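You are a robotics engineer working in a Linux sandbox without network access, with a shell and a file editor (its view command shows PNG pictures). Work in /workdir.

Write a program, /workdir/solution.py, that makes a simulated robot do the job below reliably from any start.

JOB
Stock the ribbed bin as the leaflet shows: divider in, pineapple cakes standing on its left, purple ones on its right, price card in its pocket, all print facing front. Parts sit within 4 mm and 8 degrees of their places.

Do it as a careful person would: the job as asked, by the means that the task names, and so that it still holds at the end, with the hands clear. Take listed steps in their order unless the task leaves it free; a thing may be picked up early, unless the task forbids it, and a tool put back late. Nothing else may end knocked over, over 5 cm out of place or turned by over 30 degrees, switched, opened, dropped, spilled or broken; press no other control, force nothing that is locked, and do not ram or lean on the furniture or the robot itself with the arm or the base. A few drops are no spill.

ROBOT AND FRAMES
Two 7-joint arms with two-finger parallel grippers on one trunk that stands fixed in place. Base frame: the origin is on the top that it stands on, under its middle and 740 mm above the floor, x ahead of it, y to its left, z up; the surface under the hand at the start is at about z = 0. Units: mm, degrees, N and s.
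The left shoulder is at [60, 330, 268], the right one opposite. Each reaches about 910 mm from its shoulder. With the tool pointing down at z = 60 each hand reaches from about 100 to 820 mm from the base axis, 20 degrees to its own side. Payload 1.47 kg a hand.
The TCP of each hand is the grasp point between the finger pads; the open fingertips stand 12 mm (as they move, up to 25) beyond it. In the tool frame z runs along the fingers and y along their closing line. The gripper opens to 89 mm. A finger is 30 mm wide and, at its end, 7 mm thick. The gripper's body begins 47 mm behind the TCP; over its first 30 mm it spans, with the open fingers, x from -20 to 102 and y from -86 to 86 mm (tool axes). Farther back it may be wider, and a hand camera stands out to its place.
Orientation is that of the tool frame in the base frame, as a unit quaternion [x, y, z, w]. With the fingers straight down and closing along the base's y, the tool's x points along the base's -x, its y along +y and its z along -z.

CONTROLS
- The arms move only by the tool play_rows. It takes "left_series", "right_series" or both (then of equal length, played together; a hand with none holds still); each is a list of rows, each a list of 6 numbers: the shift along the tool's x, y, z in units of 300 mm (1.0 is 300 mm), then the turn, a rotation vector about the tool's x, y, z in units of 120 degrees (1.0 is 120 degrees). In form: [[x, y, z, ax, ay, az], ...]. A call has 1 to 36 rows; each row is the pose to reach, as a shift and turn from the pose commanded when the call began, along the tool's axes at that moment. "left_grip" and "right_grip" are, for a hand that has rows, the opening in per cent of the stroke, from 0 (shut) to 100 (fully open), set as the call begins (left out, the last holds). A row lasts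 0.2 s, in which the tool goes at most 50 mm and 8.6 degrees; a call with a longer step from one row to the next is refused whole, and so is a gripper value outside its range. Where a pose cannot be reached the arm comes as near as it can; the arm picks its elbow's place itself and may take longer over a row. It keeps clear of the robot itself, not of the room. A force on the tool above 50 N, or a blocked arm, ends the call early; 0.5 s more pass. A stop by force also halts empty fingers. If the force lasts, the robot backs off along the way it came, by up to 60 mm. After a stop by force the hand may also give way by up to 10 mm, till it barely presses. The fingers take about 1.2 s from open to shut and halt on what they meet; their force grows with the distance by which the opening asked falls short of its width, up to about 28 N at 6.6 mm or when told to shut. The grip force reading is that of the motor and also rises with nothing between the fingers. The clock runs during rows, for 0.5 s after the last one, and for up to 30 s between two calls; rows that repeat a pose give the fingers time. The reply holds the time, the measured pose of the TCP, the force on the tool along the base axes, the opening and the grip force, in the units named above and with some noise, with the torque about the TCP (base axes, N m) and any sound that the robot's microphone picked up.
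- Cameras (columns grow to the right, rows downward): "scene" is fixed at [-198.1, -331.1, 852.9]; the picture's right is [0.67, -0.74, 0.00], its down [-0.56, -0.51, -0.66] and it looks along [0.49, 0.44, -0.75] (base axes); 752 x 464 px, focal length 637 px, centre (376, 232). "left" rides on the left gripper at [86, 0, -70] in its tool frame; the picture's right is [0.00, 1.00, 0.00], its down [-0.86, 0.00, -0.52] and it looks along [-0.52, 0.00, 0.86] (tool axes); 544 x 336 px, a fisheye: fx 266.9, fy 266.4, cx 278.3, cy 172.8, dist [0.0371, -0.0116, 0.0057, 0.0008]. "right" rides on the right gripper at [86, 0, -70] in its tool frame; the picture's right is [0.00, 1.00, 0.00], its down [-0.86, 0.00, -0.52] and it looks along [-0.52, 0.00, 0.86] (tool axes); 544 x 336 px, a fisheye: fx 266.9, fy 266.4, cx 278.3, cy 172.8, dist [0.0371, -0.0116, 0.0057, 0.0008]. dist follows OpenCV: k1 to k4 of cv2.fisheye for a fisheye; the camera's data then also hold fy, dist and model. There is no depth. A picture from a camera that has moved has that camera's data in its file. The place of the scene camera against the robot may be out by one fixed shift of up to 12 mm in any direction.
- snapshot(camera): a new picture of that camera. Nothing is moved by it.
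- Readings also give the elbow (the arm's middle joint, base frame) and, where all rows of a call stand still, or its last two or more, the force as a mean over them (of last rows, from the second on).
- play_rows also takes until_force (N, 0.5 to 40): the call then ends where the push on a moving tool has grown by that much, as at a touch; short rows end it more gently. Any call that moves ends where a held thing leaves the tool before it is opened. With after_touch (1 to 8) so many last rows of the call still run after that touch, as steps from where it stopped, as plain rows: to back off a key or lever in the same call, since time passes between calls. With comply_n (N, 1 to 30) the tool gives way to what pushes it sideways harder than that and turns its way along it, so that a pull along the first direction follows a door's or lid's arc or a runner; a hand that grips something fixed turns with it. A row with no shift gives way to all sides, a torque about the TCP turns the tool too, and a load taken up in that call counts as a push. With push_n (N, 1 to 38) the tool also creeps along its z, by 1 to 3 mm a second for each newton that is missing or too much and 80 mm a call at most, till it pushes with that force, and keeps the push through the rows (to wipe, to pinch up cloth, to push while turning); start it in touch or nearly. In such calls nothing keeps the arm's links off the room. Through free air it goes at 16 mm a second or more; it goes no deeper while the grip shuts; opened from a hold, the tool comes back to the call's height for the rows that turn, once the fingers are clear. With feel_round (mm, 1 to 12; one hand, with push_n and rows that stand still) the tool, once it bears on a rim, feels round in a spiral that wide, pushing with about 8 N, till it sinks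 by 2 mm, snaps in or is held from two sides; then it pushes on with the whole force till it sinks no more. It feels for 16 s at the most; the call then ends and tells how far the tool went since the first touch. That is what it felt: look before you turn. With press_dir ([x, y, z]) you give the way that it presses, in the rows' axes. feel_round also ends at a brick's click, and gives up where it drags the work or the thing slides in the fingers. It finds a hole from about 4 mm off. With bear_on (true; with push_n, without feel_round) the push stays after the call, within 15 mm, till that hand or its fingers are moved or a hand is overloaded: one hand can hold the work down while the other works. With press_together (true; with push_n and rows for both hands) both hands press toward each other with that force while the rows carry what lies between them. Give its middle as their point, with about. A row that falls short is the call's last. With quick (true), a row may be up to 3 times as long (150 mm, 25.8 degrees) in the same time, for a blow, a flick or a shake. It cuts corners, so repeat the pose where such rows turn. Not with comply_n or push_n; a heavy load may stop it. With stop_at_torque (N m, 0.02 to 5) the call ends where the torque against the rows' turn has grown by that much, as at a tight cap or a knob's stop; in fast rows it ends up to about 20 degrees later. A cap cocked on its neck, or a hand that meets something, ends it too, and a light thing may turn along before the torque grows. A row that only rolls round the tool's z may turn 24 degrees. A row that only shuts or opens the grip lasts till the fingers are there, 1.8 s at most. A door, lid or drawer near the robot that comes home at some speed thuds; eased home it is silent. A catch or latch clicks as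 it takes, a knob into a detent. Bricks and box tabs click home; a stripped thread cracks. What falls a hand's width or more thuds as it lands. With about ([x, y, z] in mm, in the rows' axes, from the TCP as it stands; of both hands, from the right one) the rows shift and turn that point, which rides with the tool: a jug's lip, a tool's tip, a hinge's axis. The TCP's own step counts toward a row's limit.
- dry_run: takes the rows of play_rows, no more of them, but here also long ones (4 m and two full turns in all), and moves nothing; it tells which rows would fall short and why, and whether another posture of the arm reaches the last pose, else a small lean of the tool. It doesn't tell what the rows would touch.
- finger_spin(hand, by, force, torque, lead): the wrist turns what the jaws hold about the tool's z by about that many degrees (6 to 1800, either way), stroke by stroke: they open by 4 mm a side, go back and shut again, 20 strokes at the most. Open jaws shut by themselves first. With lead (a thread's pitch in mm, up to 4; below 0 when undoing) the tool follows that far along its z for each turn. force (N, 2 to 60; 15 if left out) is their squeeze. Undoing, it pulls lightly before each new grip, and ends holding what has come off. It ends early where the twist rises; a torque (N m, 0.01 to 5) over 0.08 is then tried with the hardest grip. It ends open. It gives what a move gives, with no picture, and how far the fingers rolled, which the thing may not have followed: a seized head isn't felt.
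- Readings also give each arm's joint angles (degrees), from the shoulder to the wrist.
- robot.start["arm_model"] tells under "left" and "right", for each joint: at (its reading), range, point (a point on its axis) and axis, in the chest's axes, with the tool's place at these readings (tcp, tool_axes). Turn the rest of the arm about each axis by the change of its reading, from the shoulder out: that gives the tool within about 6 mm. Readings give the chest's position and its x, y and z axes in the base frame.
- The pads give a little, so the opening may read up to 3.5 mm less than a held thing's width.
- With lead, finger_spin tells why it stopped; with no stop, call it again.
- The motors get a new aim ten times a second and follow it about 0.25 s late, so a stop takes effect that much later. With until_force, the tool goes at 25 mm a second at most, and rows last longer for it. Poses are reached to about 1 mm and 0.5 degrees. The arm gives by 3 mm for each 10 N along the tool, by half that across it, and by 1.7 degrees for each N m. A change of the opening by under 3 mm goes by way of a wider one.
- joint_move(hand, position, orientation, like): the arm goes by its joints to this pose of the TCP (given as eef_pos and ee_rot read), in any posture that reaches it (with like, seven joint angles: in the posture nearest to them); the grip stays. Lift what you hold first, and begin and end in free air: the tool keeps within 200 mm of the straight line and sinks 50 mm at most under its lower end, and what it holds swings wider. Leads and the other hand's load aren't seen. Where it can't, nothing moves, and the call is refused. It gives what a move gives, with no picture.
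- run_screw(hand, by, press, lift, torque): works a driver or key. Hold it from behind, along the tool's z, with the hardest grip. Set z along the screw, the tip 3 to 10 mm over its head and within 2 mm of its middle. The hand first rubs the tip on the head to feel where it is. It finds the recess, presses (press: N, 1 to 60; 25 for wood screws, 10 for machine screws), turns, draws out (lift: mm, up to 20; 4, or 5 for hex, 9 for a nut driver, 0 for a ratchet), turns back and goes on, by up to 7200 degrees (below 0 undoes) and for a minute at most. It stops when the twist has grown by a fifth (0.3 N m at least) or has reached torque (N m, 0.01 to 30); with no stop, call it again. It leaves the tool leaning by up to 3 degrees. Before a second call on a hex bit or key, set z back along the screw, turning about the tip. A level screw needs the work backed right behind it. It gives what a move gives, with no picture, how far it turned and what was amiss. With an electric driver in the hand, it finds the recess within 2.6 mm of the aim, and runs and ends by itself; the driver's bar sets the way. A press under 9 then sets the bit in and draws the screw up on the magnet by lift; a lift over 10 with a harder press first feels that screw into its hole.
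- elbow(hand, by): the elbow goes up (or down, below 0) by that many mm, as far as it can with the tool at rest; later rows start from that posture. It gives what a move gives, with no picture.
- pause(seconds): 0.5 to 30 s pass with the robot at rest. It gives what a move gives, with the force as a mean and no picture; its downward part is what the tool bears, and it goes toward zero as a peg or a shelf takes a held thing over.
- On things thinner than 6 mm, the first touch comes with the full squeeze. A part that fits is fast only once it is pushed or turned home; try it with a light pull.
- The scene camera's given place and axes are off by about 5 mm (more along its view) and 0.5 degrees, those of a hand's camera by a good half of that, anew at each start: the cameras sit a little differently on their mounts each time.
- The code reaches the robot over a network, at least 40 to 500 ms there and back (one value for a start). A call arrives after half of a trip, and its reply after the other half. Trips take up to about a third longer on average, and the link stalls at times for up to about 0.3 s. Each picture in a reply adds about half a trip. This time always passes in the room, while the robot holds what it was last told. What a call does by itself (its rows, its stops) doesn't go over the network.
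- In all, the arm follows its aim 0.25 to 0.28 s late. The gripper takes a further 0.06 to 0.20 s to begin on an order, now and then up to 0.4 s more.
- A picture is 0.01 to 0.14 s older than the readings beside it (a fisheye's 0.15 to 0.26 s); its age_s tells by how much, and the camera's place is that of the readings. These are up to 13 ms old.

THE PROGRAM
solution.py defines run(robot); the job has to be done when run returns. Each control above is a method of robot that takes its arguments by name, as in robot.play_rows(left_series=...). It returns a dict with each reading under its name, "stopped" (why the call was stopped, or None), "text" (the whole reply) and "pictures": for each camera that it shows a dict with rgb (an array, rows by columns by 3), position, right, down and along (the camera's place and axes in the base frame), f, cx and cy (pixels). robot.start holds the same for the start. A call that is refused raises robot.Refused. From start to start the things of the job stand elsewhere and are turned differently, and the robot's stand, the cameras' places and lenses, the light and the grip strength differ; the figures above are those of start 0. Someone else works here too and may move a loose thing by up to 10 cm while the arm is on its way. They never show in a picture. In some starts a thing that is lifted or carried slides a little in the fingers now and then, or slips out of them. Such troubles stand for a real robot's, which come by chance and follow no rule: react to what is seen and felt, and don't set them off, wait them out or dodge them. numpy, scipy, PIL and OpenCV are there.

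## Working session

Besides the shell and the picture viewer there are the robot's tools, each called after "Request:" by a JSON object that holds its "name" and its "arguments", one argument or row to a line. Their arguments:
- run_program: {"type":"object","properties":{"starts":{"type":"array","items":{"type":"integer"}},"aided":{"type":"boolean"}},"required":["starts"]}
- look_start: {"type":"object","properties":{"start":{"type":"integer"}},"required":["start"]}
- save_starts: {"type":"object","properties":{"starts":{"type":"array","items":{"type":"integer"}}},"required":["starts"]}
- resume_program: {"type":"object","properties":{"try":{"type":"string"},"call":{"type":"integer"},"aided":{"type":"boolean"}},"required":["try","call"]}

Start 0 reads:
time: 0.0
left_eef_pos: [247.9, 683.7, 319.1]
left_ee_rot: [0.0, 1.0, 0.0, 0.0]
left_wrist_force: [-0.1, -0.2, 1.1]
left_wrist_torque: [-0.03, 0.01, -0.01]
left_finger_gap: 88.9
left_gripper_force: 0.1
left_joint angles: [-91.6, -17.2, 25.5, 117.7, 7.5, 78.0, 111.3]
left_elbow: [83.4, 290.0, 562.2]
right_eef_pos: [462.1, -30.9, 300.0]
right_ee_rot: [0.0, 1.0, 0.0, 0.0]
right_wrist_force: [0.7, 0.0, 0.3]
right_wrist_torque: [0.0, 0.02, 0.03]
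right_finger_gap: 88.8
right_gripper_force: 0.0
right_joint angles: [27.9, 4.2, 9.1, 100.1, -0.7, 75.7, -142.9]
right_elbow: [122.3, -287.2, 556.2]
chest position: [-0.1, -0.0, 267.7]
chest axes: [[1.0, 0.0004, 0.0], [-0.0004, 1.0, 0.0], [0.0, 0.0, 1.0]]
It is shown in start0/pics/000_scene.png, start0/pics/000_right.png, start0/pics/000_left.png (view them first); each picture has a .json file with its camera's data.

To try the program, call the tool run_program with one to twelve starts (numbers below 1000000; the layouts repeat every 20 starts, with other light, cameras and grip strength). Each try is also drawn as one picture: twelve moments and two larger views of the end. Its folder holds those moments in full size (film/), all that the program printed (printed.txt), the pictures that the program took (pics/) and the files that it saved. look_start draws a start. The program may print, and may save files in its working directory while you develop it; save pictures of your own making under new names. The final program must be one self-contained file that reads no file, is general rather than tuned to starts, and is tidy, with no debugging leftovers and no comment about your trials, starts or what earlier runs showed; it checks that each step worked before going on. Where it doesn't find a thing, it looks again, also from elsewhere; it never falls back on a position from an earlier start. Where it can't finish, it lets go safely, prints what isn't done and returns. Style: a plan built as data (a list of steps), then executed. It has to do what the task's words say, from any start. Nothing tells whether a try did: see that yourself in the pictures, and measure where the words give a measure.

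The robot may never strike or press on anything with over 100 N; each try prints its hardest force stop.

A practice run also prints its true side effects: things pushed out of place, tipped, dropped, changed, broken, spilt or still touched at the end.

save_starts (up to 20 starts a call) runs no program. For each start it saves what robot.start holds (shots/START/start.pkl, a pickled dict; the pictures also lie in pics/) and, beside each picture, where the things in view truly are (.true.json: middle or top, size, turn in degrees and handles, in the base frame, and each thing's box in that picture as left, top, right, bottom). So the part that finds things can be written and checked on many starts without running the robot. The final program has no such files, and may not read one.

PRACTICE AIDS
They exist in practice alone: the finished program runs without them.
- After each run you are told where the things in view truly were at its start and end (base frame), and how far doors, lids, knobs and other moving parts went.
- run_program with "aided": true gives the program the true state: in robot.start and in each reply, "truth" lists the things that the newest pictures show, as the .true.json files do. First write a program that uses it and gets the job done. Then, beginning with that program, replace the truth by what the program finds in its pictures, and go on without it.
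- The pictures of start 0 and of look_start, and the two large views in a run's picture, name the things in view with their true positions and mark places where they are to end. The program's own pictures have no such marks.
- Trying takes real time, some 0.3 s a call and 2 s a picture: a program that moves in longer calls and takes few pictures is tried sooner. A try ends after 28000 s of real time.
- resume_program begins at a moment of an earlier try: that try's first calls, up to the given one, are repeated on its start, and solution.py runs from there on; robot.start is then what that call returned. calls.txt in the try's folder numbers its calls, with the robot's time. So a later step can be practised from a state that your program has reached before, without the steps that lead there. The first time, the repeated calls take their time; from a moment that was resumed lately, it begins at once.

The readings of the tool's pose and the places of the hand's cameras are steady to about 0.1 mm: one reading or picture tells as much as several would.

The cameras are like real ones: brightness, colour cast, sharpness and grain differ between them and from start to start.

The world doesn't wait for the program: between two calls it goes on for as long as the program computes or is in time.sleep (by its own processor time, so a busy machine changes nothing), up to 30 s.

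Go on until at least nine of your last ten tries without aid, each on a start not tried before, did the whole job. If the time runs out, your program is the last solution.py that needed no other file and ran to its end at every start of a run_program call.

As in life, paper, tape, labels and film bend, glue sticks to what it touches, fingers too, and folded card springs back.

```bash
cd /workdir; ls -laR . | head -50; cat start0/pics/*.json; nproc; free -g; python3 -c "import cv2, numpy, scipy; print(cv2.__version__, numpy.__version__, scipy.__version__)"
```

```text
.:
total 16
drwxr-xr-x  4 agent agent 4096 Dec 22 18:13 .
drwxr-xr-x 22 root  root  4096 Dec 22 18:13 ..
drwxr-xr-x  2 agent agent 4096 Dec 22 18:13 pics
drwxr-xr-x  3 agent agent 4096 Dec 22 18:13 start0

./pics:
total 8
drwxr-xr-x 2 agent agent 4096 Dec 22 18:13 .
drwxr-xr-x 4 agent agent 4096 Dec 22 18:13 ..

./start0:
total 12
drwxr-xr-x 3 agent agent 4096 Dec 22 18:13 .
drwxr-xr-x 4 agent agent 4096 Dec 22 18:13 ..
drwxr-xr-x 2 agent agent 4096 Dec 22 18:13 pics

./start0/pics:
total 960
drwxr-xr-x 2 agent agent   4096 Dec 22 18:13 .
drwxr-xr-x 3 agent agent   4096 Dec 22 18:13 ..
-rw-r--r-- 1 agent agent    269 Jan  1  1970 000_left.json
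-rw-r--r-- 1 agent agent 229924 Jan  1  1970 000_left.png
-rw-r--r-- 1 agent agent    269 Jan  1  1970 000_right.json
-rw-r--r-- 1 agent agent 259526 Jan  1  1970 000_right.png
-rw-r--r-- 1 agent agent    196 Jan  1  1970 000_scene.json
-rw-r--r-- 1 agent agent 465465 Jan  1  1970 000_scene.png
{"position": [161.6, 683.6, 388.5], "right": [-0.0009, 1.0, -0.0003], "down": [0.8558, 0.0009, 0.5174], "along": [0.5174, 0.0003, -0.8558], "f": 266.9, "cx": 278.3, "cy": 172.8, "fy": 266.4, "dist": [0.0371, -0.0116, 0.0057, 0.0008], "model": "fisheye", "age_s": 0.154}{"position": [375.6, -31.0, 370.4], "right": [-0.0011, 1.0, -0.0004], "down": [0.8558, 0.0011, 0.5173], "along": [0.5173, 0.0002, -0.8558], "f": 266.9, "cx": 278.3, "cy": 172.8, "fy": 266.4, "dist": [0.0371, -0.0116, 0.0057, 0.0008], "model": "fisheye", "age_s": 0.226}{"position": [-198.1, -331.1, 852.9], "right": [0.6731, -0.7395, 0.0], "down": [-0.556, -0.5061, -0.6593], "along": [0.4876, 0.4438, -0.7519], "f": 637.4, "cx": 376.0, "cy": 232.0, "age_s": 0.054}2
               total        used        free      shared  buff/cache   available
Mem:               3           0           3           0           0           3
Swap:              0           0           0
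4.12.0 2.3.5 1.16.1
```

View /workdir/start0/pics/000_scene.png

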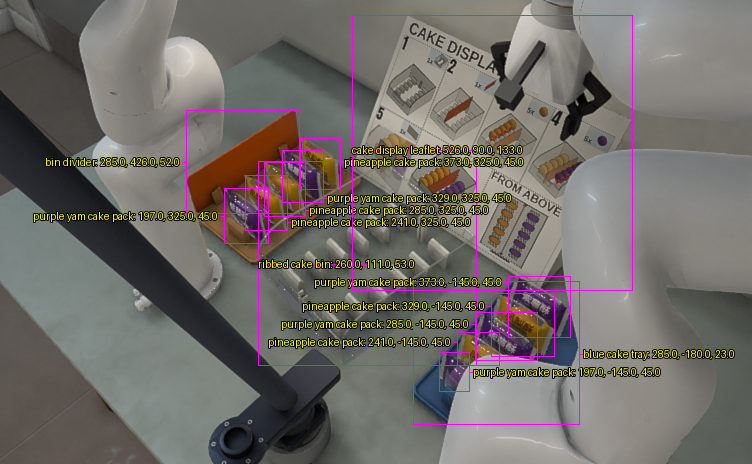

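View /workdir/start0/pics/000_right.png

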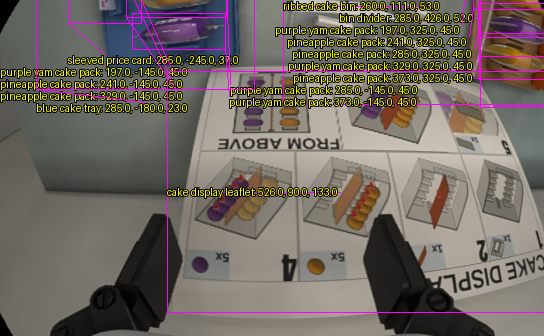

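View /workdir/start0/pics/000_left.png

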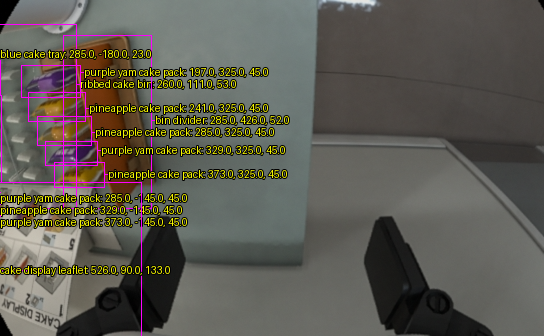

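Request:
{"name": "save_starts", "arguments": {
  "starts": [0,1,2,3,4,5,6,7,8,9,10,11,12,13,14,15,16,17,18,19]
}}

```text
shots/0: start.pkl, pics/000_scene.true.json, pics/000_right.true.json, pics/000_left.true.json
shots/1: start.pkl, pics/000_scene.true.json, pics/000_right.true.json, pics/000_left.true.json
shots/2: start.pkl, pics/000_scene.true.json, pics/000_right.true.json, pics/000_left.true.json
shots/3: start.pkl, pics/000_scene.true.json, pics/000_right.true.json, pics/000_left.true.json
shots/4: start.pkl, pics/000_scene.true.json, pics/000_right.true.json, pics/000_left.true.json
shots/5: start.pkl, pics/000_scene.true.json, pics/000_right.true.json, pics/000_left.true.json
shots/6: start.pkl, pics/000_scene.true.json, pics/000_right.true.json, pics/000_left.true.json
shots/7: start.pkl, pics/000_scene.true.json, pics/000_right.true.json, pics/000_left.true.json
shots/8: start.pkl, pics/000_scene.true.json, pics/000_right.true.json, pics/000_left.true.json
shots/9: start.pkl, pics/000_scene.true.json, pics/000_right.true.json, pics/000_left.true.json
shots/10: start.pkl, pics/000_scene.true.json, pics/000_right.true.json, pics/000_left.true.json
shots/11: start.pkl, pics/000_scene.true.json, pics/000_right.true.json, pics/000_left.true.json
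shots/12: start.pkl, pics/000_scene.true.json, pics/000_right.true.json, pics/000_left.true.json
shots/13: start.pkl, pics/000_scene.true.json, pics/000_right.true.json, pics/000_left.true.json
shots/14: start.pkl, pics/000_scene.true.json, pics/000_right.true.json, pics/000_left.true.json
shots/15: start.pkl, pics/000_scene.true.json, pics/000_right.true.json, pics/000_left.true.json
shots/16: start.pkl, pics/000_scene.true.json, pics/000_right.true.json, pics/000_left.true.json
shots/17: start.pkl, pics/000_scene.true.json, pics/000_right.true.json, pics/000_left.true.json
shots/18: start.pkl, pics/000_scene.true.json, pics/000_right.true.json, pics/000_left.true.json
shots/19: start.pkl, pics/000_scene.true.json, pics/000_right.true.json, pics/000_left.true.json
```

```bash
cd /workdir; ls shots/0 shots/0/pics; cat shots/0/pics/000_scene.true.json; echo; cat shots/0/pics/000_right.true.json; python3 -c "
import pickle
d=pickle.load(open('shots/0/start.pkl','rb'))
for k,v in d.items():
    if k=='pictures':
        for c,p in v.items(): print(c,{a:(b if a!='rgb' else b.shape) for a,b in p.items()})
    else: print(k,repr(v))
"
```

```text
shots/0:
pics
start.pkl

shots/0/pics:
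000_left.json
000_left.png
000_left.true.json
000_right.json
000_right.png
000_right.true.json
000_scene.json
000_scene.png
000_scene.true.json
{"time_s": 0.0, "things": [{"name": "ribbed cake bin", "centre": [260.0, 111.0, 53.0], "size": [220.0, 271.0, 105.0], "yaw": -99.0, "tilt": 0, "foot_top_z": [0.0, 105.0], "box": [258, 161, 476, 365]}, {"name": "bin divider", "centre": [285.0, 426.0, 52.0], "size": [3.0, 252.0, 88.0], "yaw": -90.0, "tilt": 0, "foot_top_z": [8.0, 96.0], "box": [186, 110, 299, 213]}, {"name": "sleeved price card", "centre": [285.0, -245.0, 37.0], "size": [90.0, 2.0, 54.0], "yaw": -180.0, "tilt": 2, "foot_top_z": [10.0, 64.0]}, {"name": "purple yam cake pack", "centre": [197.0, 325.0, 45.0], "size": [96.0, 74.0, 30.0], "yaw": -90.0, "tilt": 90, "foot_top_z": [8.0, 82.0], "box": [224, 188, 268, 243]}, {"name": "pineapple cake pack", "centre": [241.0, 325.0, 45.0], "size": [96.0, 74.0, 30.0], "yaw": -90.0, "tilt": 90, "foot_top_z": [8.0, 82.0], "box": [245, 175, 287, 230]}, {"name": "pineapple cake pack", "centre": [285.0, 325.0, 45.0], "size": [96.0, 74.0, 30.0], "yaw": 90.0, "tilt": 90, "foot_top_z": [8.0, 82.0], "box": [264, 162, 305, 216]}, {"name": "purple yam cake pack", "centre": [329.0, 325.0, 45.0], "size": [96.0, 74.0, 30.0], "yaw": -90.0, "tilt": 90, "foot_top_z": [8.0, 82.0], "box": [282, 150, 323, 202]}, {"name": "pineapple cake pack", "centre": [373.0, 325.0, 45.0], "size": [96.0, 74.0, 30.0], "yaw": -90.0, "tilt": 90, "foot_top_z": [8.0, 82.0], "box": [300, 138, 340, 189]}, {"name": "purple yam cake pack", "centre": [197.0, -145.0, 45.0], "size": [96.0, 74.0, 30.0], "yaw": 90.0, "tilt": 90, "foot_top_z": [8.0, 82.0], "box": [439, 352, 469, 391]}, {"name": "pineapple cake pack", "centre": [241.0, -145.0, 45.0], "size": [96.0, 74.0, 30.0],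 "yaw": -90.0, "tilt": 90, "foot_top_z": [8.0, 82.0], "box": [457, 332, 499, 365]}, {"name": "purple yam cake pack", "centre": [285.0, -145.0, 45.0], "size": [96.0, 74.0, 30.0], "yaw": -90.0, "tilt": 90, "foot_top_z": [8.0, 82.0], "box": [475, 312, 537, 360]}, {"name": "pineapple cake pack", "centre": [329.0, -145.0, 45.0], "size": [96.0, 74.0, 30.0], "yaw": -90.0, "tilt": 90, "foot_top_z": [8.0, 82.0], "box": [491, 293, 554, 356]}, {"name": "purple yam cake pack", "centre": [373.0, -145.0, 45.0], "size": [96.0, 74.0, 30.0], "yaw": -90.0, "tilt": 90, "foot_top_z": [8.0, 82.0], "box": [508, 276, 570, 337]}, {"name": "cake display leaflet", "centre": [526.0, 90.0, 133.0], "size": [420.0, 193.0, 265.0], "yaw": -90.0, "tilt": 0, "foot_top_z": [0.0, 265.0], "box": [352, 15, 632, 290]}, {"name": "blue cake tray", "centre": [285.0, -180.0, 23.0], "size": [200.0, 270.0, 46.0], "yaw": -90.0, "tilt": 0, "foot_top_z": [0.0, 46.0], "box": [413, 281, 579, 424]}]}
{"time_s": 0.0, "things": [{"name": "ribbed cake bin", "centre": [260.0, 111.0, 53.0], "size": [220.0, 271.0, 105.0], "yaw": -99.0, "tilt": 0, "foot_top_z": [0.0, 105.0], "box": [283, -142, 574, 104]}, {"name": "bin divider", "centre": [285.0, 426.0, 52.0], "size": [3.0, 252.0, 88.0], "yaw": -90.0, "tilt": 0, "foot_top_z": [8.0, 96.0], "box": [480, -71, 590, 107]}, {"name": "sleeved price card", "centre": [285.0, -245.0, 37.0], "size": [90.0, 2.0, 54.0], "yaw": -180.0, "tilt": 2, "foot_top_z": [10.0, 64.0], "box": [68, -72, 141, 23]}, {"name": "purple yam cake pack", "centre": [197.0, 325.0, 45.0], "size": [96.0, 74.0, 30.0], "yaw": -90.0, "tilt": 90, "foot_top_z": [8.0, 82.0], "box": [466, -99, 554, -23]}, {"name": "pineapple cake pack", "centre": [241.0, 325.0, 45.0], "size": [96.0, 74.0, 30.0], "yaw": -90.0, "tilt": 90, "foot_top_z":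 [8.0, 82.0], "box": [473, -65, 567, 9]}, {"name": "pineapple cake pack", "centre": [285.0, 325.0, 45.0], "size": [96.0, 74.0, 30.0], "yaw": 90.0, "tilt": 90, "foot_top_z": [8.0, 82.0], "box": [478, -30, 565, 33]}, {"name": "purple yam cake pack", "centre": [329.0, 325.0, 45.0], "size": [96.0, 74.0, 30.0], "yaw": -90.0, "tilt": 90, "foot_top_z": [8.0, 82.0], "box": [479, 3, 557, 56]}, {"name": "pineapple cake pack", "centre": [373.0, 325.0, 45.0], "size": [96.0, 74.0, 30.0], "yaw": -90.0, "tilt": 90, "foot_top_z": [8.0, 82.0], "box": [479, 37, 551, 79]}, {"name": "purple yam cake pack", "centre": [197.0, -145.0, 45.0], "size": [96.0, 74.0, 30.0], "yaw": 90.0, "tilt": 90, "foot_top_z": [8.0, 82.0], "box": [110, -131, 230, -72]}, {"name": "pineapple cake pack", "centre": [241.0, -145.0, 45.0], "size": [96.0, 74.0, 30.0], "yaw": -90.0, "tilt": 90, "foot_top_z": [8.0, 82.0], "box": [114, -98, 228, -43]}, {"name": "purple yam cake pack", "centre": [285.0, -145.0, 45.0], "size": [96.0, 74.0, 30.0], "yaw": -90.0, "tilt": 90, "foot_top_z": [8.0, 82.0], "box": [119, -63, 226, -13]}, {"name": "pineapple cake pack", "centre": [329.0, -145.0, 45.0], "size": [96.0, 74.0, 30.0], "yaw": -90.0, "tilt": 90, "foot_top_z": [8.0, 82.0], "box": [126, -25, 226, 17]}, {"name": "purple yam cake pack", "centre": [373.0, -145.0, 45.0], "size": [96.0, 74.0, 30.0], "yaw": -90.0, "tilt": 90, "foot_top_z": [8.0, 82.0], "box": [132, 13, 225, 49]}, {"name": "cake display leaflet", "centre": [526.0, 90.0, 133.0], "size": [420.0, 193.0, 265.0], "yaw": -90.0, "tilt": 0, "foot_top_z": [0.0, 265.0], "box": [167, 71, 557, 312]}, {"name": "blue cake tray", "centre": [285.0, -180.0, 23.0], "size": [200.0, 270.0, 46.0], "yaw": -90.0, "tilt": 0, "foot_top_z": [0.0, 46.0], "box": [36, -132, 254, 89]}]}stopped None
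text 'time: 0.0\nleft_eef_pos: [247.9, 683.7, 319.1]\nleft_ee_rot: [0.0, 1.0, 0.0, 0.0]\nleft_wrist_force: [-0.1, -0.2, 1.1]\nleft_wrist_torque: [-0.03, 0.01, -0.01]\nleft_finger_gap: 88.9\nleft_gripper_force: 0.1\nleft_joint angles: [-91.6, -17.2, 25.5, 117.7, 7.5, 78.0, 111.3]\nleft_elbow: [83.4, 290.0, 562.2]\nright_eef_pos: [462.1, -30.9, 300.0]\nright_ee_rot: [0.0, 1.0, 0.0, 0.0]\nright_wrist_force: [0.7, 0.0, 0.3]\nright_wrist_torque: [0.0, 0.02, 0.03]\nright_finger_gap: 88.8\nright_gripper_force: 0.0\nright_joint angles: [27.9, 4.2, 9.1, 100.1, -0.7, 75.7, -142.9]\nright_elbow: [122.3, -287.2, 556.2]\nchest position: [-0.1, -0.0, 267.7]\nchest axes: [[1.0, 0.0004, 0.0], [-0.0004, 1.0, 0.0], [0.0, 0.0, 1.0]]'
time 0.0
left_eef_pos [247.9, 683.7, 319.1]
left_ee_rot [0.0, 1.0, 0.0, 0.0]
left_wrist_force [-0.1, -0.2, 1.1]
left_wrist_torque [-0.03, 0.01, -0.01]
left_finger_gap 88.9
left_gripper_force 0.1
left_joint angles [-91.6, -17.2, 25.5, 117.7, 7.5, 78.0, 111.3]
left_elbow [83.4, 290.0, 562.2]
right_eef_pos [462.1, -30.9, 300.0]
right_ee_rot [0.0, 1.0, 0.0, 0.0]
right_wrist_force [0.7, 0.0, 0.3]
right_wrist_torque [0.0, 0.02, 0.03]
right_finger_gap 88.8
right_gripper_force 0.0
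right_joint angles [27.9, 4.2, 9.1, 100.1, -0.7, 75.7, -142.9]
right_elbow [122.3, -287.2, 556.2]
chest position [-0.1, -0.0, 267.7]
chest axes [[1.0, 0.0004, 0.0], [-0.0004, 1.0, 0.0], [0.0, 0.0, 1.0]]
scene {'position': array([-198.1, -331.1,  852.9]), 'right': array([ 0.6731, -0.7395,  0.    ]), 'down': array([-0.556 , -0.5061, -0.6593]), 'along': array([ 0.4876,  0.4438, -0.7519]), 'f': 637.4, 'cx': 376.0, 'cy': 232.0, 'age_s': 0.054, 'rgb': (464, 752, 3)}
right {'position': array([375.6, -31. , 370.4]), 'right': array([-1.1e-03,  1.0e+00, -4.0e-04]), 'down': array([0.8558, 0.0011, 0.5173]), 'along': array([ 5.173e-01,  2.000e-04, -8.558e-01]), 'f': 266.9, 'cx': 278.3, 'cy': 172.8, 'fy': 266.4, 'dist': array([ 0.0371, -0.0116,  0.0057,  0.0008]), 'model': 'fisheye', 'age_s': 0.226, 'rgb': (336, 544, 3)}
left {'position': array([161.6, 683.6, 388.5]), 'right': array([-9.e-04,  1.e+00, -3.e-04]), 'down': array([0.8558, 0.0009, 0.5174]), 'along': array([ 5.174e-01,  3.000e-04, -8.558e-01]), 'f': 266.9, 'cx': 278.3, 'cy': 172.8, 'fy': 266.4, 'dist': array([ 0.0371, -0.0116,  0.0057,  0.0008]), 'model': 'fisheye', 'age_s': 0.154, 'rgb': (336, 544, 3)}
arm_model {'left': {'at': [-91.64, -17.18, 25.49, 117.67, 7.46, 78.03, 111.29], 'range': [[-175.0, 175.0], [-116.0, 118.0], [-175.0, 175.0], [-3.0, 181.0], [-175.0, 175.0], [-95.0, 178.0], [-175.0, 175.0]], 'point': [[60.0, 330.0, 0.0], [60.0, 330.0, 0.0], [62.5, 243.5, 280.0], [83.8, 289.4, 294.0], [220.6, 612.8, 298.1], [220.6, 612.8, 298.1], [248.2, 683.6, 201.0]], 'axis': [[0.0, 0.0, -1.0], [-0.9996, -0.0286, 0.0], [-0.0085, 0.2953, -0.9554], [-0.9141, 0.3851, 0.1271], [-0.3552, -0.9115, 0.2075], [-0.9318, 0.3631, 0.0001], [0.0001, 0.0001, 1.0]], 'slides': [False, False, False, False, False, False, False], 'tcp': [248.1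, 683.6, 51.2], 'tool_axes': [[-1.0, 0.0001, 0.0001], [0.0001, 1.0, -0.0001], [-0.0001, -0.0001, -1.0]]}, 'right': {'at': [27.92, 4.22, 9.09, 100.15, -0.69, 75.68, -142.86], 'range': [[-175.0, 175.0], [-116.0, 118.0], [-175.0, 175.0], [-3.0, 181.0], [-175.0, 175.0], [-95.0, 178.0], [-175.0, 175.0]], 'point': [[60.0, -330.0, 0.0], [60.0, -330.0, 0.0], [79.1, -319.9, 292.2], [120.9, -288.4, 288.4], [401.2, -77.1, 278.8], [401.2, -77.1, 278.8], [461.7, -31.1, 181.8]], 'axis': [[0.0, 0.0, 1.0], [-0.4683, 0.8836, 0.0], [0.0651, 0.0345, 0.9973], [-0.6016, 0.7987, 0.0116], [0.7722, 0.5853, -0.2473], [-0.6041, 0.7969, 0.0], [0.0, 0.0, -1.0]], 'slides': [False, False, False, False, False, False, False], 'tcp': [461.7, -31.1, 32.0], 'tool_axes': [[-1.0, -0.0004, 0.0], [-0.0004, 1.0, 0.0], [0.0, 0.0, -1.0]]}}
```

```bash
cd /workdir; mkdir -p v; python3 -c "
from PIL import Image
im=Image.open('shots/0/pics/000_scene.png'); im.crop((170,0,650,440)).resize((1440,1320),Image.LANCZOS).save('v/a.png')
"
```

```text
(no output)
```

View /workdir/v/a.png

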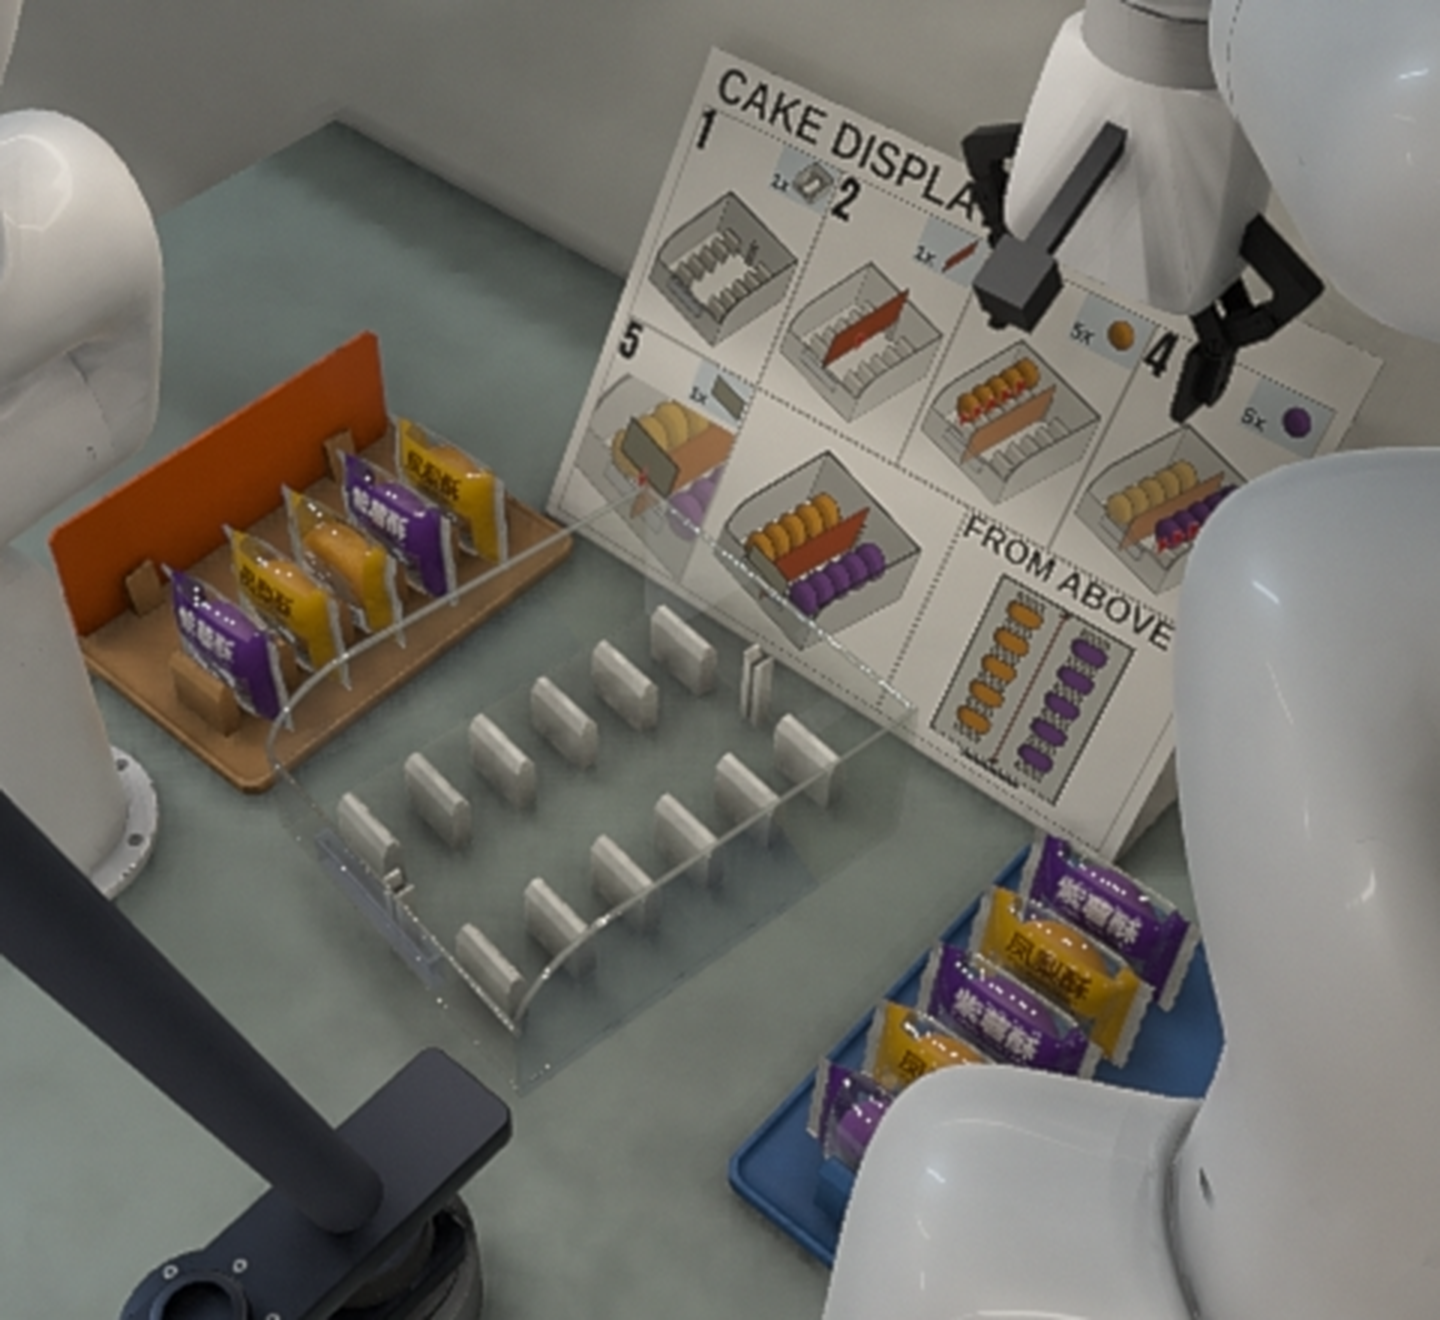

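```bash
cd /workdir; python3 -c "
import json,pickle
for s in range(20):
    T={}
    L=[]
    for c in ['scene','left','right']:
        for t in json.load(open(f'shots/{s}/pics/000_{c}.true.json'))['things']:
            k=(t['name'],tuple(t['centre']))
            T[k]=t
    d=pickle.load(open(f'shots/{s}/start.pkl','rb'))
    print('--',s,d['left_eef_pos'],d['right_eef_pos'],d['pictures']['scene']['position'],d['chest position'],d['chest axes'][0])
    print('   ',' | '.join(f\"{t['name'].split()[-1]} {[int(x) for x in t['centre']]} {[int(x) for x in t['size']]} {t['yaw']:.0f}\" for t in T.values() if 'pack' not in t['name']))
    print('   ',' '.join(f\"{t['name'][:2]}({t['centre'][0]:.0f},{t['centre'][1]:.0f},{t['yaw']:.0f})\" for t in T.values() if 'pack' in t['name']))
"
python3 -c "
from PIL import Image
for k in range(2):
    W=Image.new('RGB',(752*3*2//3,464*4*2//3))
    for i in range(10):
        im=Image.open(f'/workdir/shots/{k*10+i}/pics/000_scene.png').resize((501,309))
        W.paste(im,((i%3)*501,(i//3)*309))
    W.save(f'/workdir/v/m{k}.png')
"
```

```text
-- 0 [247.9, 683.7, 319.1] [462.1, -30.9, 300.0] [-198.1 -331.1  852.9] [-0.1, -0.0, 267.7] [1.0, 0.0004, 0.0]
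    bin [260, 111, 53] [220, 271, 105] -99 | divider [285, 426, 52] [3, 252, 88] -90 | card [285, -245, 37] [90, 2, 54] -180 | leaflet [526, 90, 133] [420, 193, 265] -90 | tray [285, -180, 23] [200, 270, 46] -90
    pu(197,325,-90) pi(241,325,-90) pi(285,325,90) pu(329,325,-90) pi(373,325,-90) pu(197,-145,90) pi(241,-145,-90) pu(285,-145,-90) pi(329,-145,-90) pu(373,-145,-90)
-- 1 [350.3, 408.6, 325.8] [522.9, 22.6, 279.6] [ 106.9   37.9 1038.9] [0.1, 0.0, 267.8] [1.0, 0.0, 0.0]
    bin [356, 127, 53] [220, 271, 105] -95 | divider [382, 504, 52] [3, 252, 88] -93 | card [385, -195, 37] [90, 2, 54] -180 | leaflet [626, 140, 133] [420, 193, 265] -90 | tray [379, 438, 23] [200, 270, 46] -93 | tray [385, -130, 23] [200, 270, 46] -90
    pu(289,407,-93) pi(333,405,-93) pi(377,403,87) pu(421,401,-93) pi(465,399,-93) pu(297,-95,90) pi(341,-95,-90) pu(385,-95,-90) pi(429,-95,-90) pu(473,-95,-90)
-- 2 [351.0, 173.4, 330.9] [409.3, -215.8, 263.5] [  80.6 -209.4 1006.8] [-0.1, 0.1, 267.8] [1.0, 0.0004, 0.0]
    bin [359, 5, 53] [220, 271, 105] -84 | divider [377, 317, 52] [3, 252, 88] -90 | card [385, -345, 37] [90, 2, 54] -180 | tray [385, -280, 23] [200, 270, 46] -90 | tray [377, 251, 23] [200, 270, 46] -90 | leaflet [626, -10, 133] [420, 193, 265] -90
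    pu(289,216,-90) pi(333,216,-90) pi(377,216,90) pu(421,216,-90) pi(465,215,-90) pu(297,-245,90) pi(341,-245,-90) pu(385,-245,-90) pi(429,-245,-90) pu(473,-245,-90)
-- 3 [230.5, 692.6, 291.2] [389.7, -37.8, 312.4] [-142.4  -58.9 1383.3] [0.1, -0.1, 267.9] [1.0, 0.0004, 0.0]
    bin [317, 119, 53] [220, 271, 105] -94 | divider [335, 476, 52] [3, 252, 88] -90 | card [335, -195, 37] [90, 2, 54] -180 | tray [335, -130, 23] [200, 270, 46] -90 | leaflet [582, 125, 133] [420, 193, 265] -90 | tray [335, 410, 23] [200, 270, 46] -90
    pu(247,375,-90) pi(291,375,-90) pi(335,375,90) pu(379,375,-90) pi(423,375,-90) pu(247,-95,90) pi(291,-95,-90) pu(335,-95,-90) pi(379,-95,-90) pu(423,-95,-90)
-- 4 [420.3, 438.0, 324.9] [506.6, -35.4, 324.3] [ 75.1 814.4 694.7] [-0.1, -0.0, 267.9] [1.0, 0.0, 0.0]
    bin [351, 138, 53] [220, 271, 105] -99 | divider [371, 493, 52] [3, 252, 88] -87 | card [374, -194, 37] [90, 2, 54] 179 | leaflet [626, 140, 133] [420, 193, 265] -90 | tray [374, 427, 23] [200, 270, 46] -87 | tray [375, -129, 23] [200, 270, 46] -91
    pu(288,388,-87) pi(332,390,-87) pi(376,392,93) pu(420,395,-87) pi(464,397,-87) pu(287,-93,89) pi(331,-94,-91) pu(375,-94,-91) pi(419,-95,-91) pu(463,-95,-91)
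-- 5 [400.4, 353.5, 283.0] [461.5, 36.6, 263.1] [-330.1  974.9 1448.9] [-0.1, 0.1, 268.0] [1.0, 0.0004, 0.0]
    bin [284, 152, 53] [220, 271, 105] -101 | divider [335, 476, 52] [3, 252, 88] -90 | card [335, -195, 37] [90, 2, 54] -180 | leaflet [582, 154, 133] [420, 193, 265] -91 | tray [335, 410, 23] [200, 270, 46] -90 | tray [335, -130, 23] [200, 270, 46] -90
    pu(247,375,-90) pi(291,375,-90) pi(335,375,90) pu(379,375,-90) pi(423,375,-90) pu(247,-95,90) pi(291,-95,-90) pu(335,-95,-90) pi(379,-95,-90) pu(423,-95,-90)
-- 6 [422.8, 481.6, 294.4] [570.0, -55.5, 261.8] [ -18.7 -327.3  823.3] [-0.1, -0.0, 267.9] [1.0, 0.0, 0.0]
    bin [347, 150, 53] [220, 271, 105] -82 | divider [377, 486, 52] [3, 252, 88] -90 | card [376, -190, 37] [90, 2, 54] 178 | leaflet [634, 130, 133] [420, 193, 265] -89 | tray [377, 420, 23] [200, 270, 46] -90 | tray [378, -125, 23] [200, 270, 46] -92
    pu(288,385,-90) pi(332,385,-90) pi(376,385,90) pu(420,385,-90) pi(464,385,-90) pu(291,-88,88) pi(335,-89,-92) pu(379,-90,-92) pi(423,-91,-92) pu(467,-93,-92)
-- 7 [553.3, 358.8, 262.7] [452.0, -98.6, 262.8] [ -84.2  340.  1312.3] [0.1, -0.1, 268.1] [1.0, 0.0004, 0.0]
    bin [333, 115, 53] [220, 271, 105] -99 | divider [385, 426, 52] [3, 252, 88] -90 | card [385, -245, 37] [90, 2, 54] -180 | tray [385, -180, 23] [200, 270, 46] -90 | tray [385, 360, 23] [200, 270, 46] -90 | leaflet [631, 101, 133] [420, 193, 265] -91
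    pu(297,325,-90) pi(341,325,-90) pi(385,325,90) pu(429,325,-90) pi(473,325,-90) pu(297,-145,90) pi(341,-145,-90) pu(385,-145,-90) pi(429,-145,-90) pu(473,-145,-90)
-- 8 [383.8, 513.4, 313.6] [462.8, -2.6, 295.7] [-26.8 829.  662.1] [0.1, 0.1, 268.0] [1.0, 0.0, 0.0]
    bin [331, 164, 53] [220, 271, 105] -95 | divider [370, 529, 52] [3, 252, 88] -86 | card [385, -145, 37] [90, 2, 54] -180 | tray [385, -80, 23] [200, 270, 46] -90 | tray [374, 463, 23] [200, 270, 46] -86 | leaflet [626, 190, 133] [420, 193, 265] -90
    pu(289,422,-86) pi(333,425,-86) pi(376,428,94) pu(420,431,-86) pi(464,434,-86) pu(297,-45,90) pi(341,-45,-90) pu(385,-45,-90) pi(429,-45,-90) pu(473,-45,-90)
-- 9 [393.4, 469.2, 363.1] [388.7, 45.8, 292.9] [6.000e-01 1.630e+02 1.022e+03] [0.0, -0.2, 267.9] [1.0, 0.0004, 0.0]
    bin [294, 181, 53] [220, 271, 105] -77 | divider [323, 527, 52] [3, 252, 88] -89 | card [335, -145, 37] [90, 2, 54] -180 | leaflet [576, 190, 133] [420, 193, 265] -90 | tray [335, -80, 23] [200, 270, 46] -90 | tray [325, 462, 23] [200, 270, 46] -89
    pu(237,424,-89) pi(281,425,-89) pi(325,427,91) pu(369,428,-89) pi(413,429,-89) pu(247,-45,90) pi(291,-45,-90) pu(335,-45,-90) pi(379,-45,-90) pu(423,-45,-90)
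-- 10 [456.6, 449.6, 285.7] [462.7, -10.8, 287.7] [ -46.4 -117.4 1008. ] [0.1, -0.1, 267.9] [1.0, 0.0, 0.0]
    bin [262, 82, 53] [220, 271, 105] -82 | divider [273, 459, 52] [3, 252, 88] -88 | card [285, -245, 37] [90, 2, 54] -180 | leaflet [530, 79, 133] [420, 193, 265] -91 | tray [276, 393, 23] [200, 270, 46] -88 | tray [285, -180, 23] [200, 270, 46] -90
    pu(189,355,-88) pi(233,357,-88) pi(277,358,92) pu(321,360,-88) pi(365,361,-88) pu(197,-145,90) pi(241,-145,-90) pu(285,-145,-90) pi(329,-145,-90) pu(373,-145,-90)
-- 11 [404.3, 225.3, 307.0] [440.4, -142.8, 281.3] [-264.1 -415.8  758.5] [-0.1, -0.2, 267.8] [1.0, 0.0004, 0.0]
    bin [230, 38, 53] [220, 271, 105] -76 | divider [285, 376, 52] [3, 252, 88] -90 | card [285, -295, 37] [90, 2, 54] -180 | leaflet [526, 40, 133] [420, 193, 265] -90 | tray [285, -230, 23] [200, 270, 46] -90 | tray [285, 310, 23] [200, 270, 46] -90
    pu(197,275,-90) pi(241,275,-90) pi(285,275,90) pu(329,275,-90) pi(373,275,-90) pu(197,-195,90) pi(241,-195,-90) pu(285,-195,-90) pi(329,-195,-90) pu(373,-195,-90)
-- 12 [344.3, 309.5, 342.3] [460.0, -52.7, 273.1] [   9.9   66.6 1030.2] [0.1, -0.2, 267.8] [1.0, 0.0, 0.0]
    bin [314, 105, 53] [220, 271, 105] -87 | divider [335, 426, 52] [3, 252, 88] -90 | card [335, -245, 37] [90, 2, 54] -180 | leaflet [576, 90, 133] [420, 193, 265] -90 | tray [335, -180, 23] [200, 270, 46] -90 | tray [335, 360, 23] [200, 270, 46] -90
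    pu(247,325,-90) pi(291,325,-90) pi(335,325,90) pu(379,325,-90) pi(423,325,-90) pu(247,-145,90) pi(291,-145,-90) pu(335,-145,-90) pi(379,-145,-90) pu(423,-145,-90)
-- 13 [422.4, 189.0, 278.2] [349.0, -177.3, 331.3] [-150.6  938.6  786.9] [-0.2, -0.0, 268.1] [1.0, 0.0, 0.0]
    bin [359, -42, 53] [220, 271, 105] -86 | divider [382, 317, 52] [3, 252, 88] -92 | card [385, -345, 37] [90, 2, 54] -180 | tray [380, 252, 23] [200, 270, 46] -92 | tray [385, -280, 23] [200, 270, 46] -90 | leaflet [626, -10, 133] [420, 193, 265] -90
    pu(290,220,-92) pi(334,218,-92) pi(378,217,88) pu(422,215,-92) pi(466,213,-92) pu(297,-245,90) pi(341,-245,-90) pu(385,-245,-90) pi(429,-245,-90) pu(473,-245,-90)
-- 14 [73.1, 730.2, 274.3] [391.4, 12.1, 321.1] [-225.  -137.2  949.4] [0.0, 0.1, 268.2] [1.0, 0.0004, 0.0]
    bin [258, 164, 53] [220, 271, 105] -95 | divider [285, 476, 52] [3, 252, 88] -90 | card [285, -195, 37] [90, 2, 54] -180 | leaflet [530, 118, 133] [420, 193, 265] -89 | tray [285, -130, 23] [200, 270, 46] -90
    pu(197,375,-90) pi(241,375,-90) pi(285,375,90) pu(329,375,-90) pi(373,375,-90) pu(197,-95,90) pi(241,-95,-90) pu(285,-95,-90) pi(329,-95,-90) pu(373,-95,-90)
-- 15 [371.3, 446.9, 309.5] [385.4, 68.8, 347.7] [-105.9 -167.9  902.3] [-0.0, 0.0, 267.9] [1.0, 0.0, 0.0]
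    bin [279, 190, 53] [220, 271, 105] -102 | divider [335, 526, 52] [3, 252, 88] -90 | card [335, -145, 37] [90, 2, 54] -180 | tray [335, 460, 23] [200, 270, 46] -90 | leaflet [576, 190, 133] [420, 193, 265] -90 | tray [335, -80, 23] [200, 270, 46] -90
    pu(247,425,-90) pi(291,425,-90) pi(335,425,90) pu(379,425,-90) pi(423,425,-90) pu(247,-45,90) pi(291,-45,-90) pu(335,-45,-90) pi(379,-45,-90) pu(423,-45,-90)
-- 16 [410.1, 342.1, 317.3] [391.4, -15.5, 361.4] [  77.5  238.5 1029.8] [-0.0, -0.0, 268.0] [1.0, 0.0, 0.0]
    bin [359, 145, 53] [220, 271, 105] -95 | divider [384, 486, 52] [3, 252, 88] -92 | card [385, -195, 37] [90, 2, 54] -180 | tray [381, 420, 23] [200, 270, 46] -92 | tray [385, -130, 23] [200, 270, 46] -90 | leaflet [626, 140, 133] [420, 193, 265] -90
    pu(292,389,-92) pi(336,387,-92) pi(380,385,88) pu(424,384,-92) pi(468,382,-92) pu(297,-95,90) pi(341,-95,-90) pu(385,-95,-90) pi(429,-95,-90) pu(473,-95,-90)
-- 17 [314.4, 422.0, 369.8] [390.5, 32.0, 358.3] [-194.5 1019.5  928.9] [-0.0, 0.1, 268.0] [1.0, 0.0004, 0.0]
    bin [363, 202, 53] [220, 271, 105] -99 | divider [385, 526, 52] [3, 252, 88] -90 | card [385, -145, 37] [90, 2, 54] -180 | tray [385, -80, 23] [200, 270, 46] -90 | tray [385, 460, 23] [200, 270, 46] -90 | leaflet [632, 170, 133] [420, 193, 265] -91
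    pu(297,425,-90) pi(341,425,-90) pi(385,425,90) pu(429,425,-90) pi(473,425,-90) pu(297,-45,90) pi(341,-45,-90) pu(385,-45,-90) pi(429,-45,-90) pu(473,-45,-90)
-- 18 [426.9, 493.4, 285.4] [461.8, 33.9, 265.0] [ 23.9 707.6 796.8] [0.0, 0.2, 268.0] [1.0, 0.0004, 0.0]
    bin [338, 152, 53] [220, 271, 105] 108 | divider [382, 487, 52] [3, 252, 88] -92 | card [385, -195, 37] [90, 2, 54] -180 | leaflet [626, 140, 133] [420, 193, 265] -90 | tray [380, 421, 23] [200, 270, 46] -92 | tray [385, -130, 23] [200, 270, 46] -90
    pu(291,389,-92) pi(335,387,-92) pi(379,386,88) pu(423,384,-92) pi(467,383,-92) pu(297,-95,90) pi(341,-95,-90) pu(385,-95,-90) pi(429,-95,-90) pu(473,-95,-90)
-- 19 [438.7, 246.3, 303.9] [439.4, -145.9, 275.4] [  47.3  159.5 1037.4] [0.0, 0.0, 268.1] [1.0, 0.0004, 0.0]
    bin [300, 2, 53] [220, 271, 105] -75 | divider [332, 357, 52] [3, 252, 88] -90 | card [335, -345, 37] [90, 2, 54] -180 | leaflet [576, -10, 133] [420, 193, 265] -90 | tray [335, -280, 23] [200, 270, 46] -90 | tray [332, 291, 23] [200, 270, 46] -90
    pu(244,256,-90) pi(288,256,-90) pi(332,256,90) pu(376,255,-90) pi(420,255,-90) pu(247,-245,90) pi(291,-245,-90) pu(335,-245,-90) pi(379,-245,-90) pu(423,-245,-90)
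```

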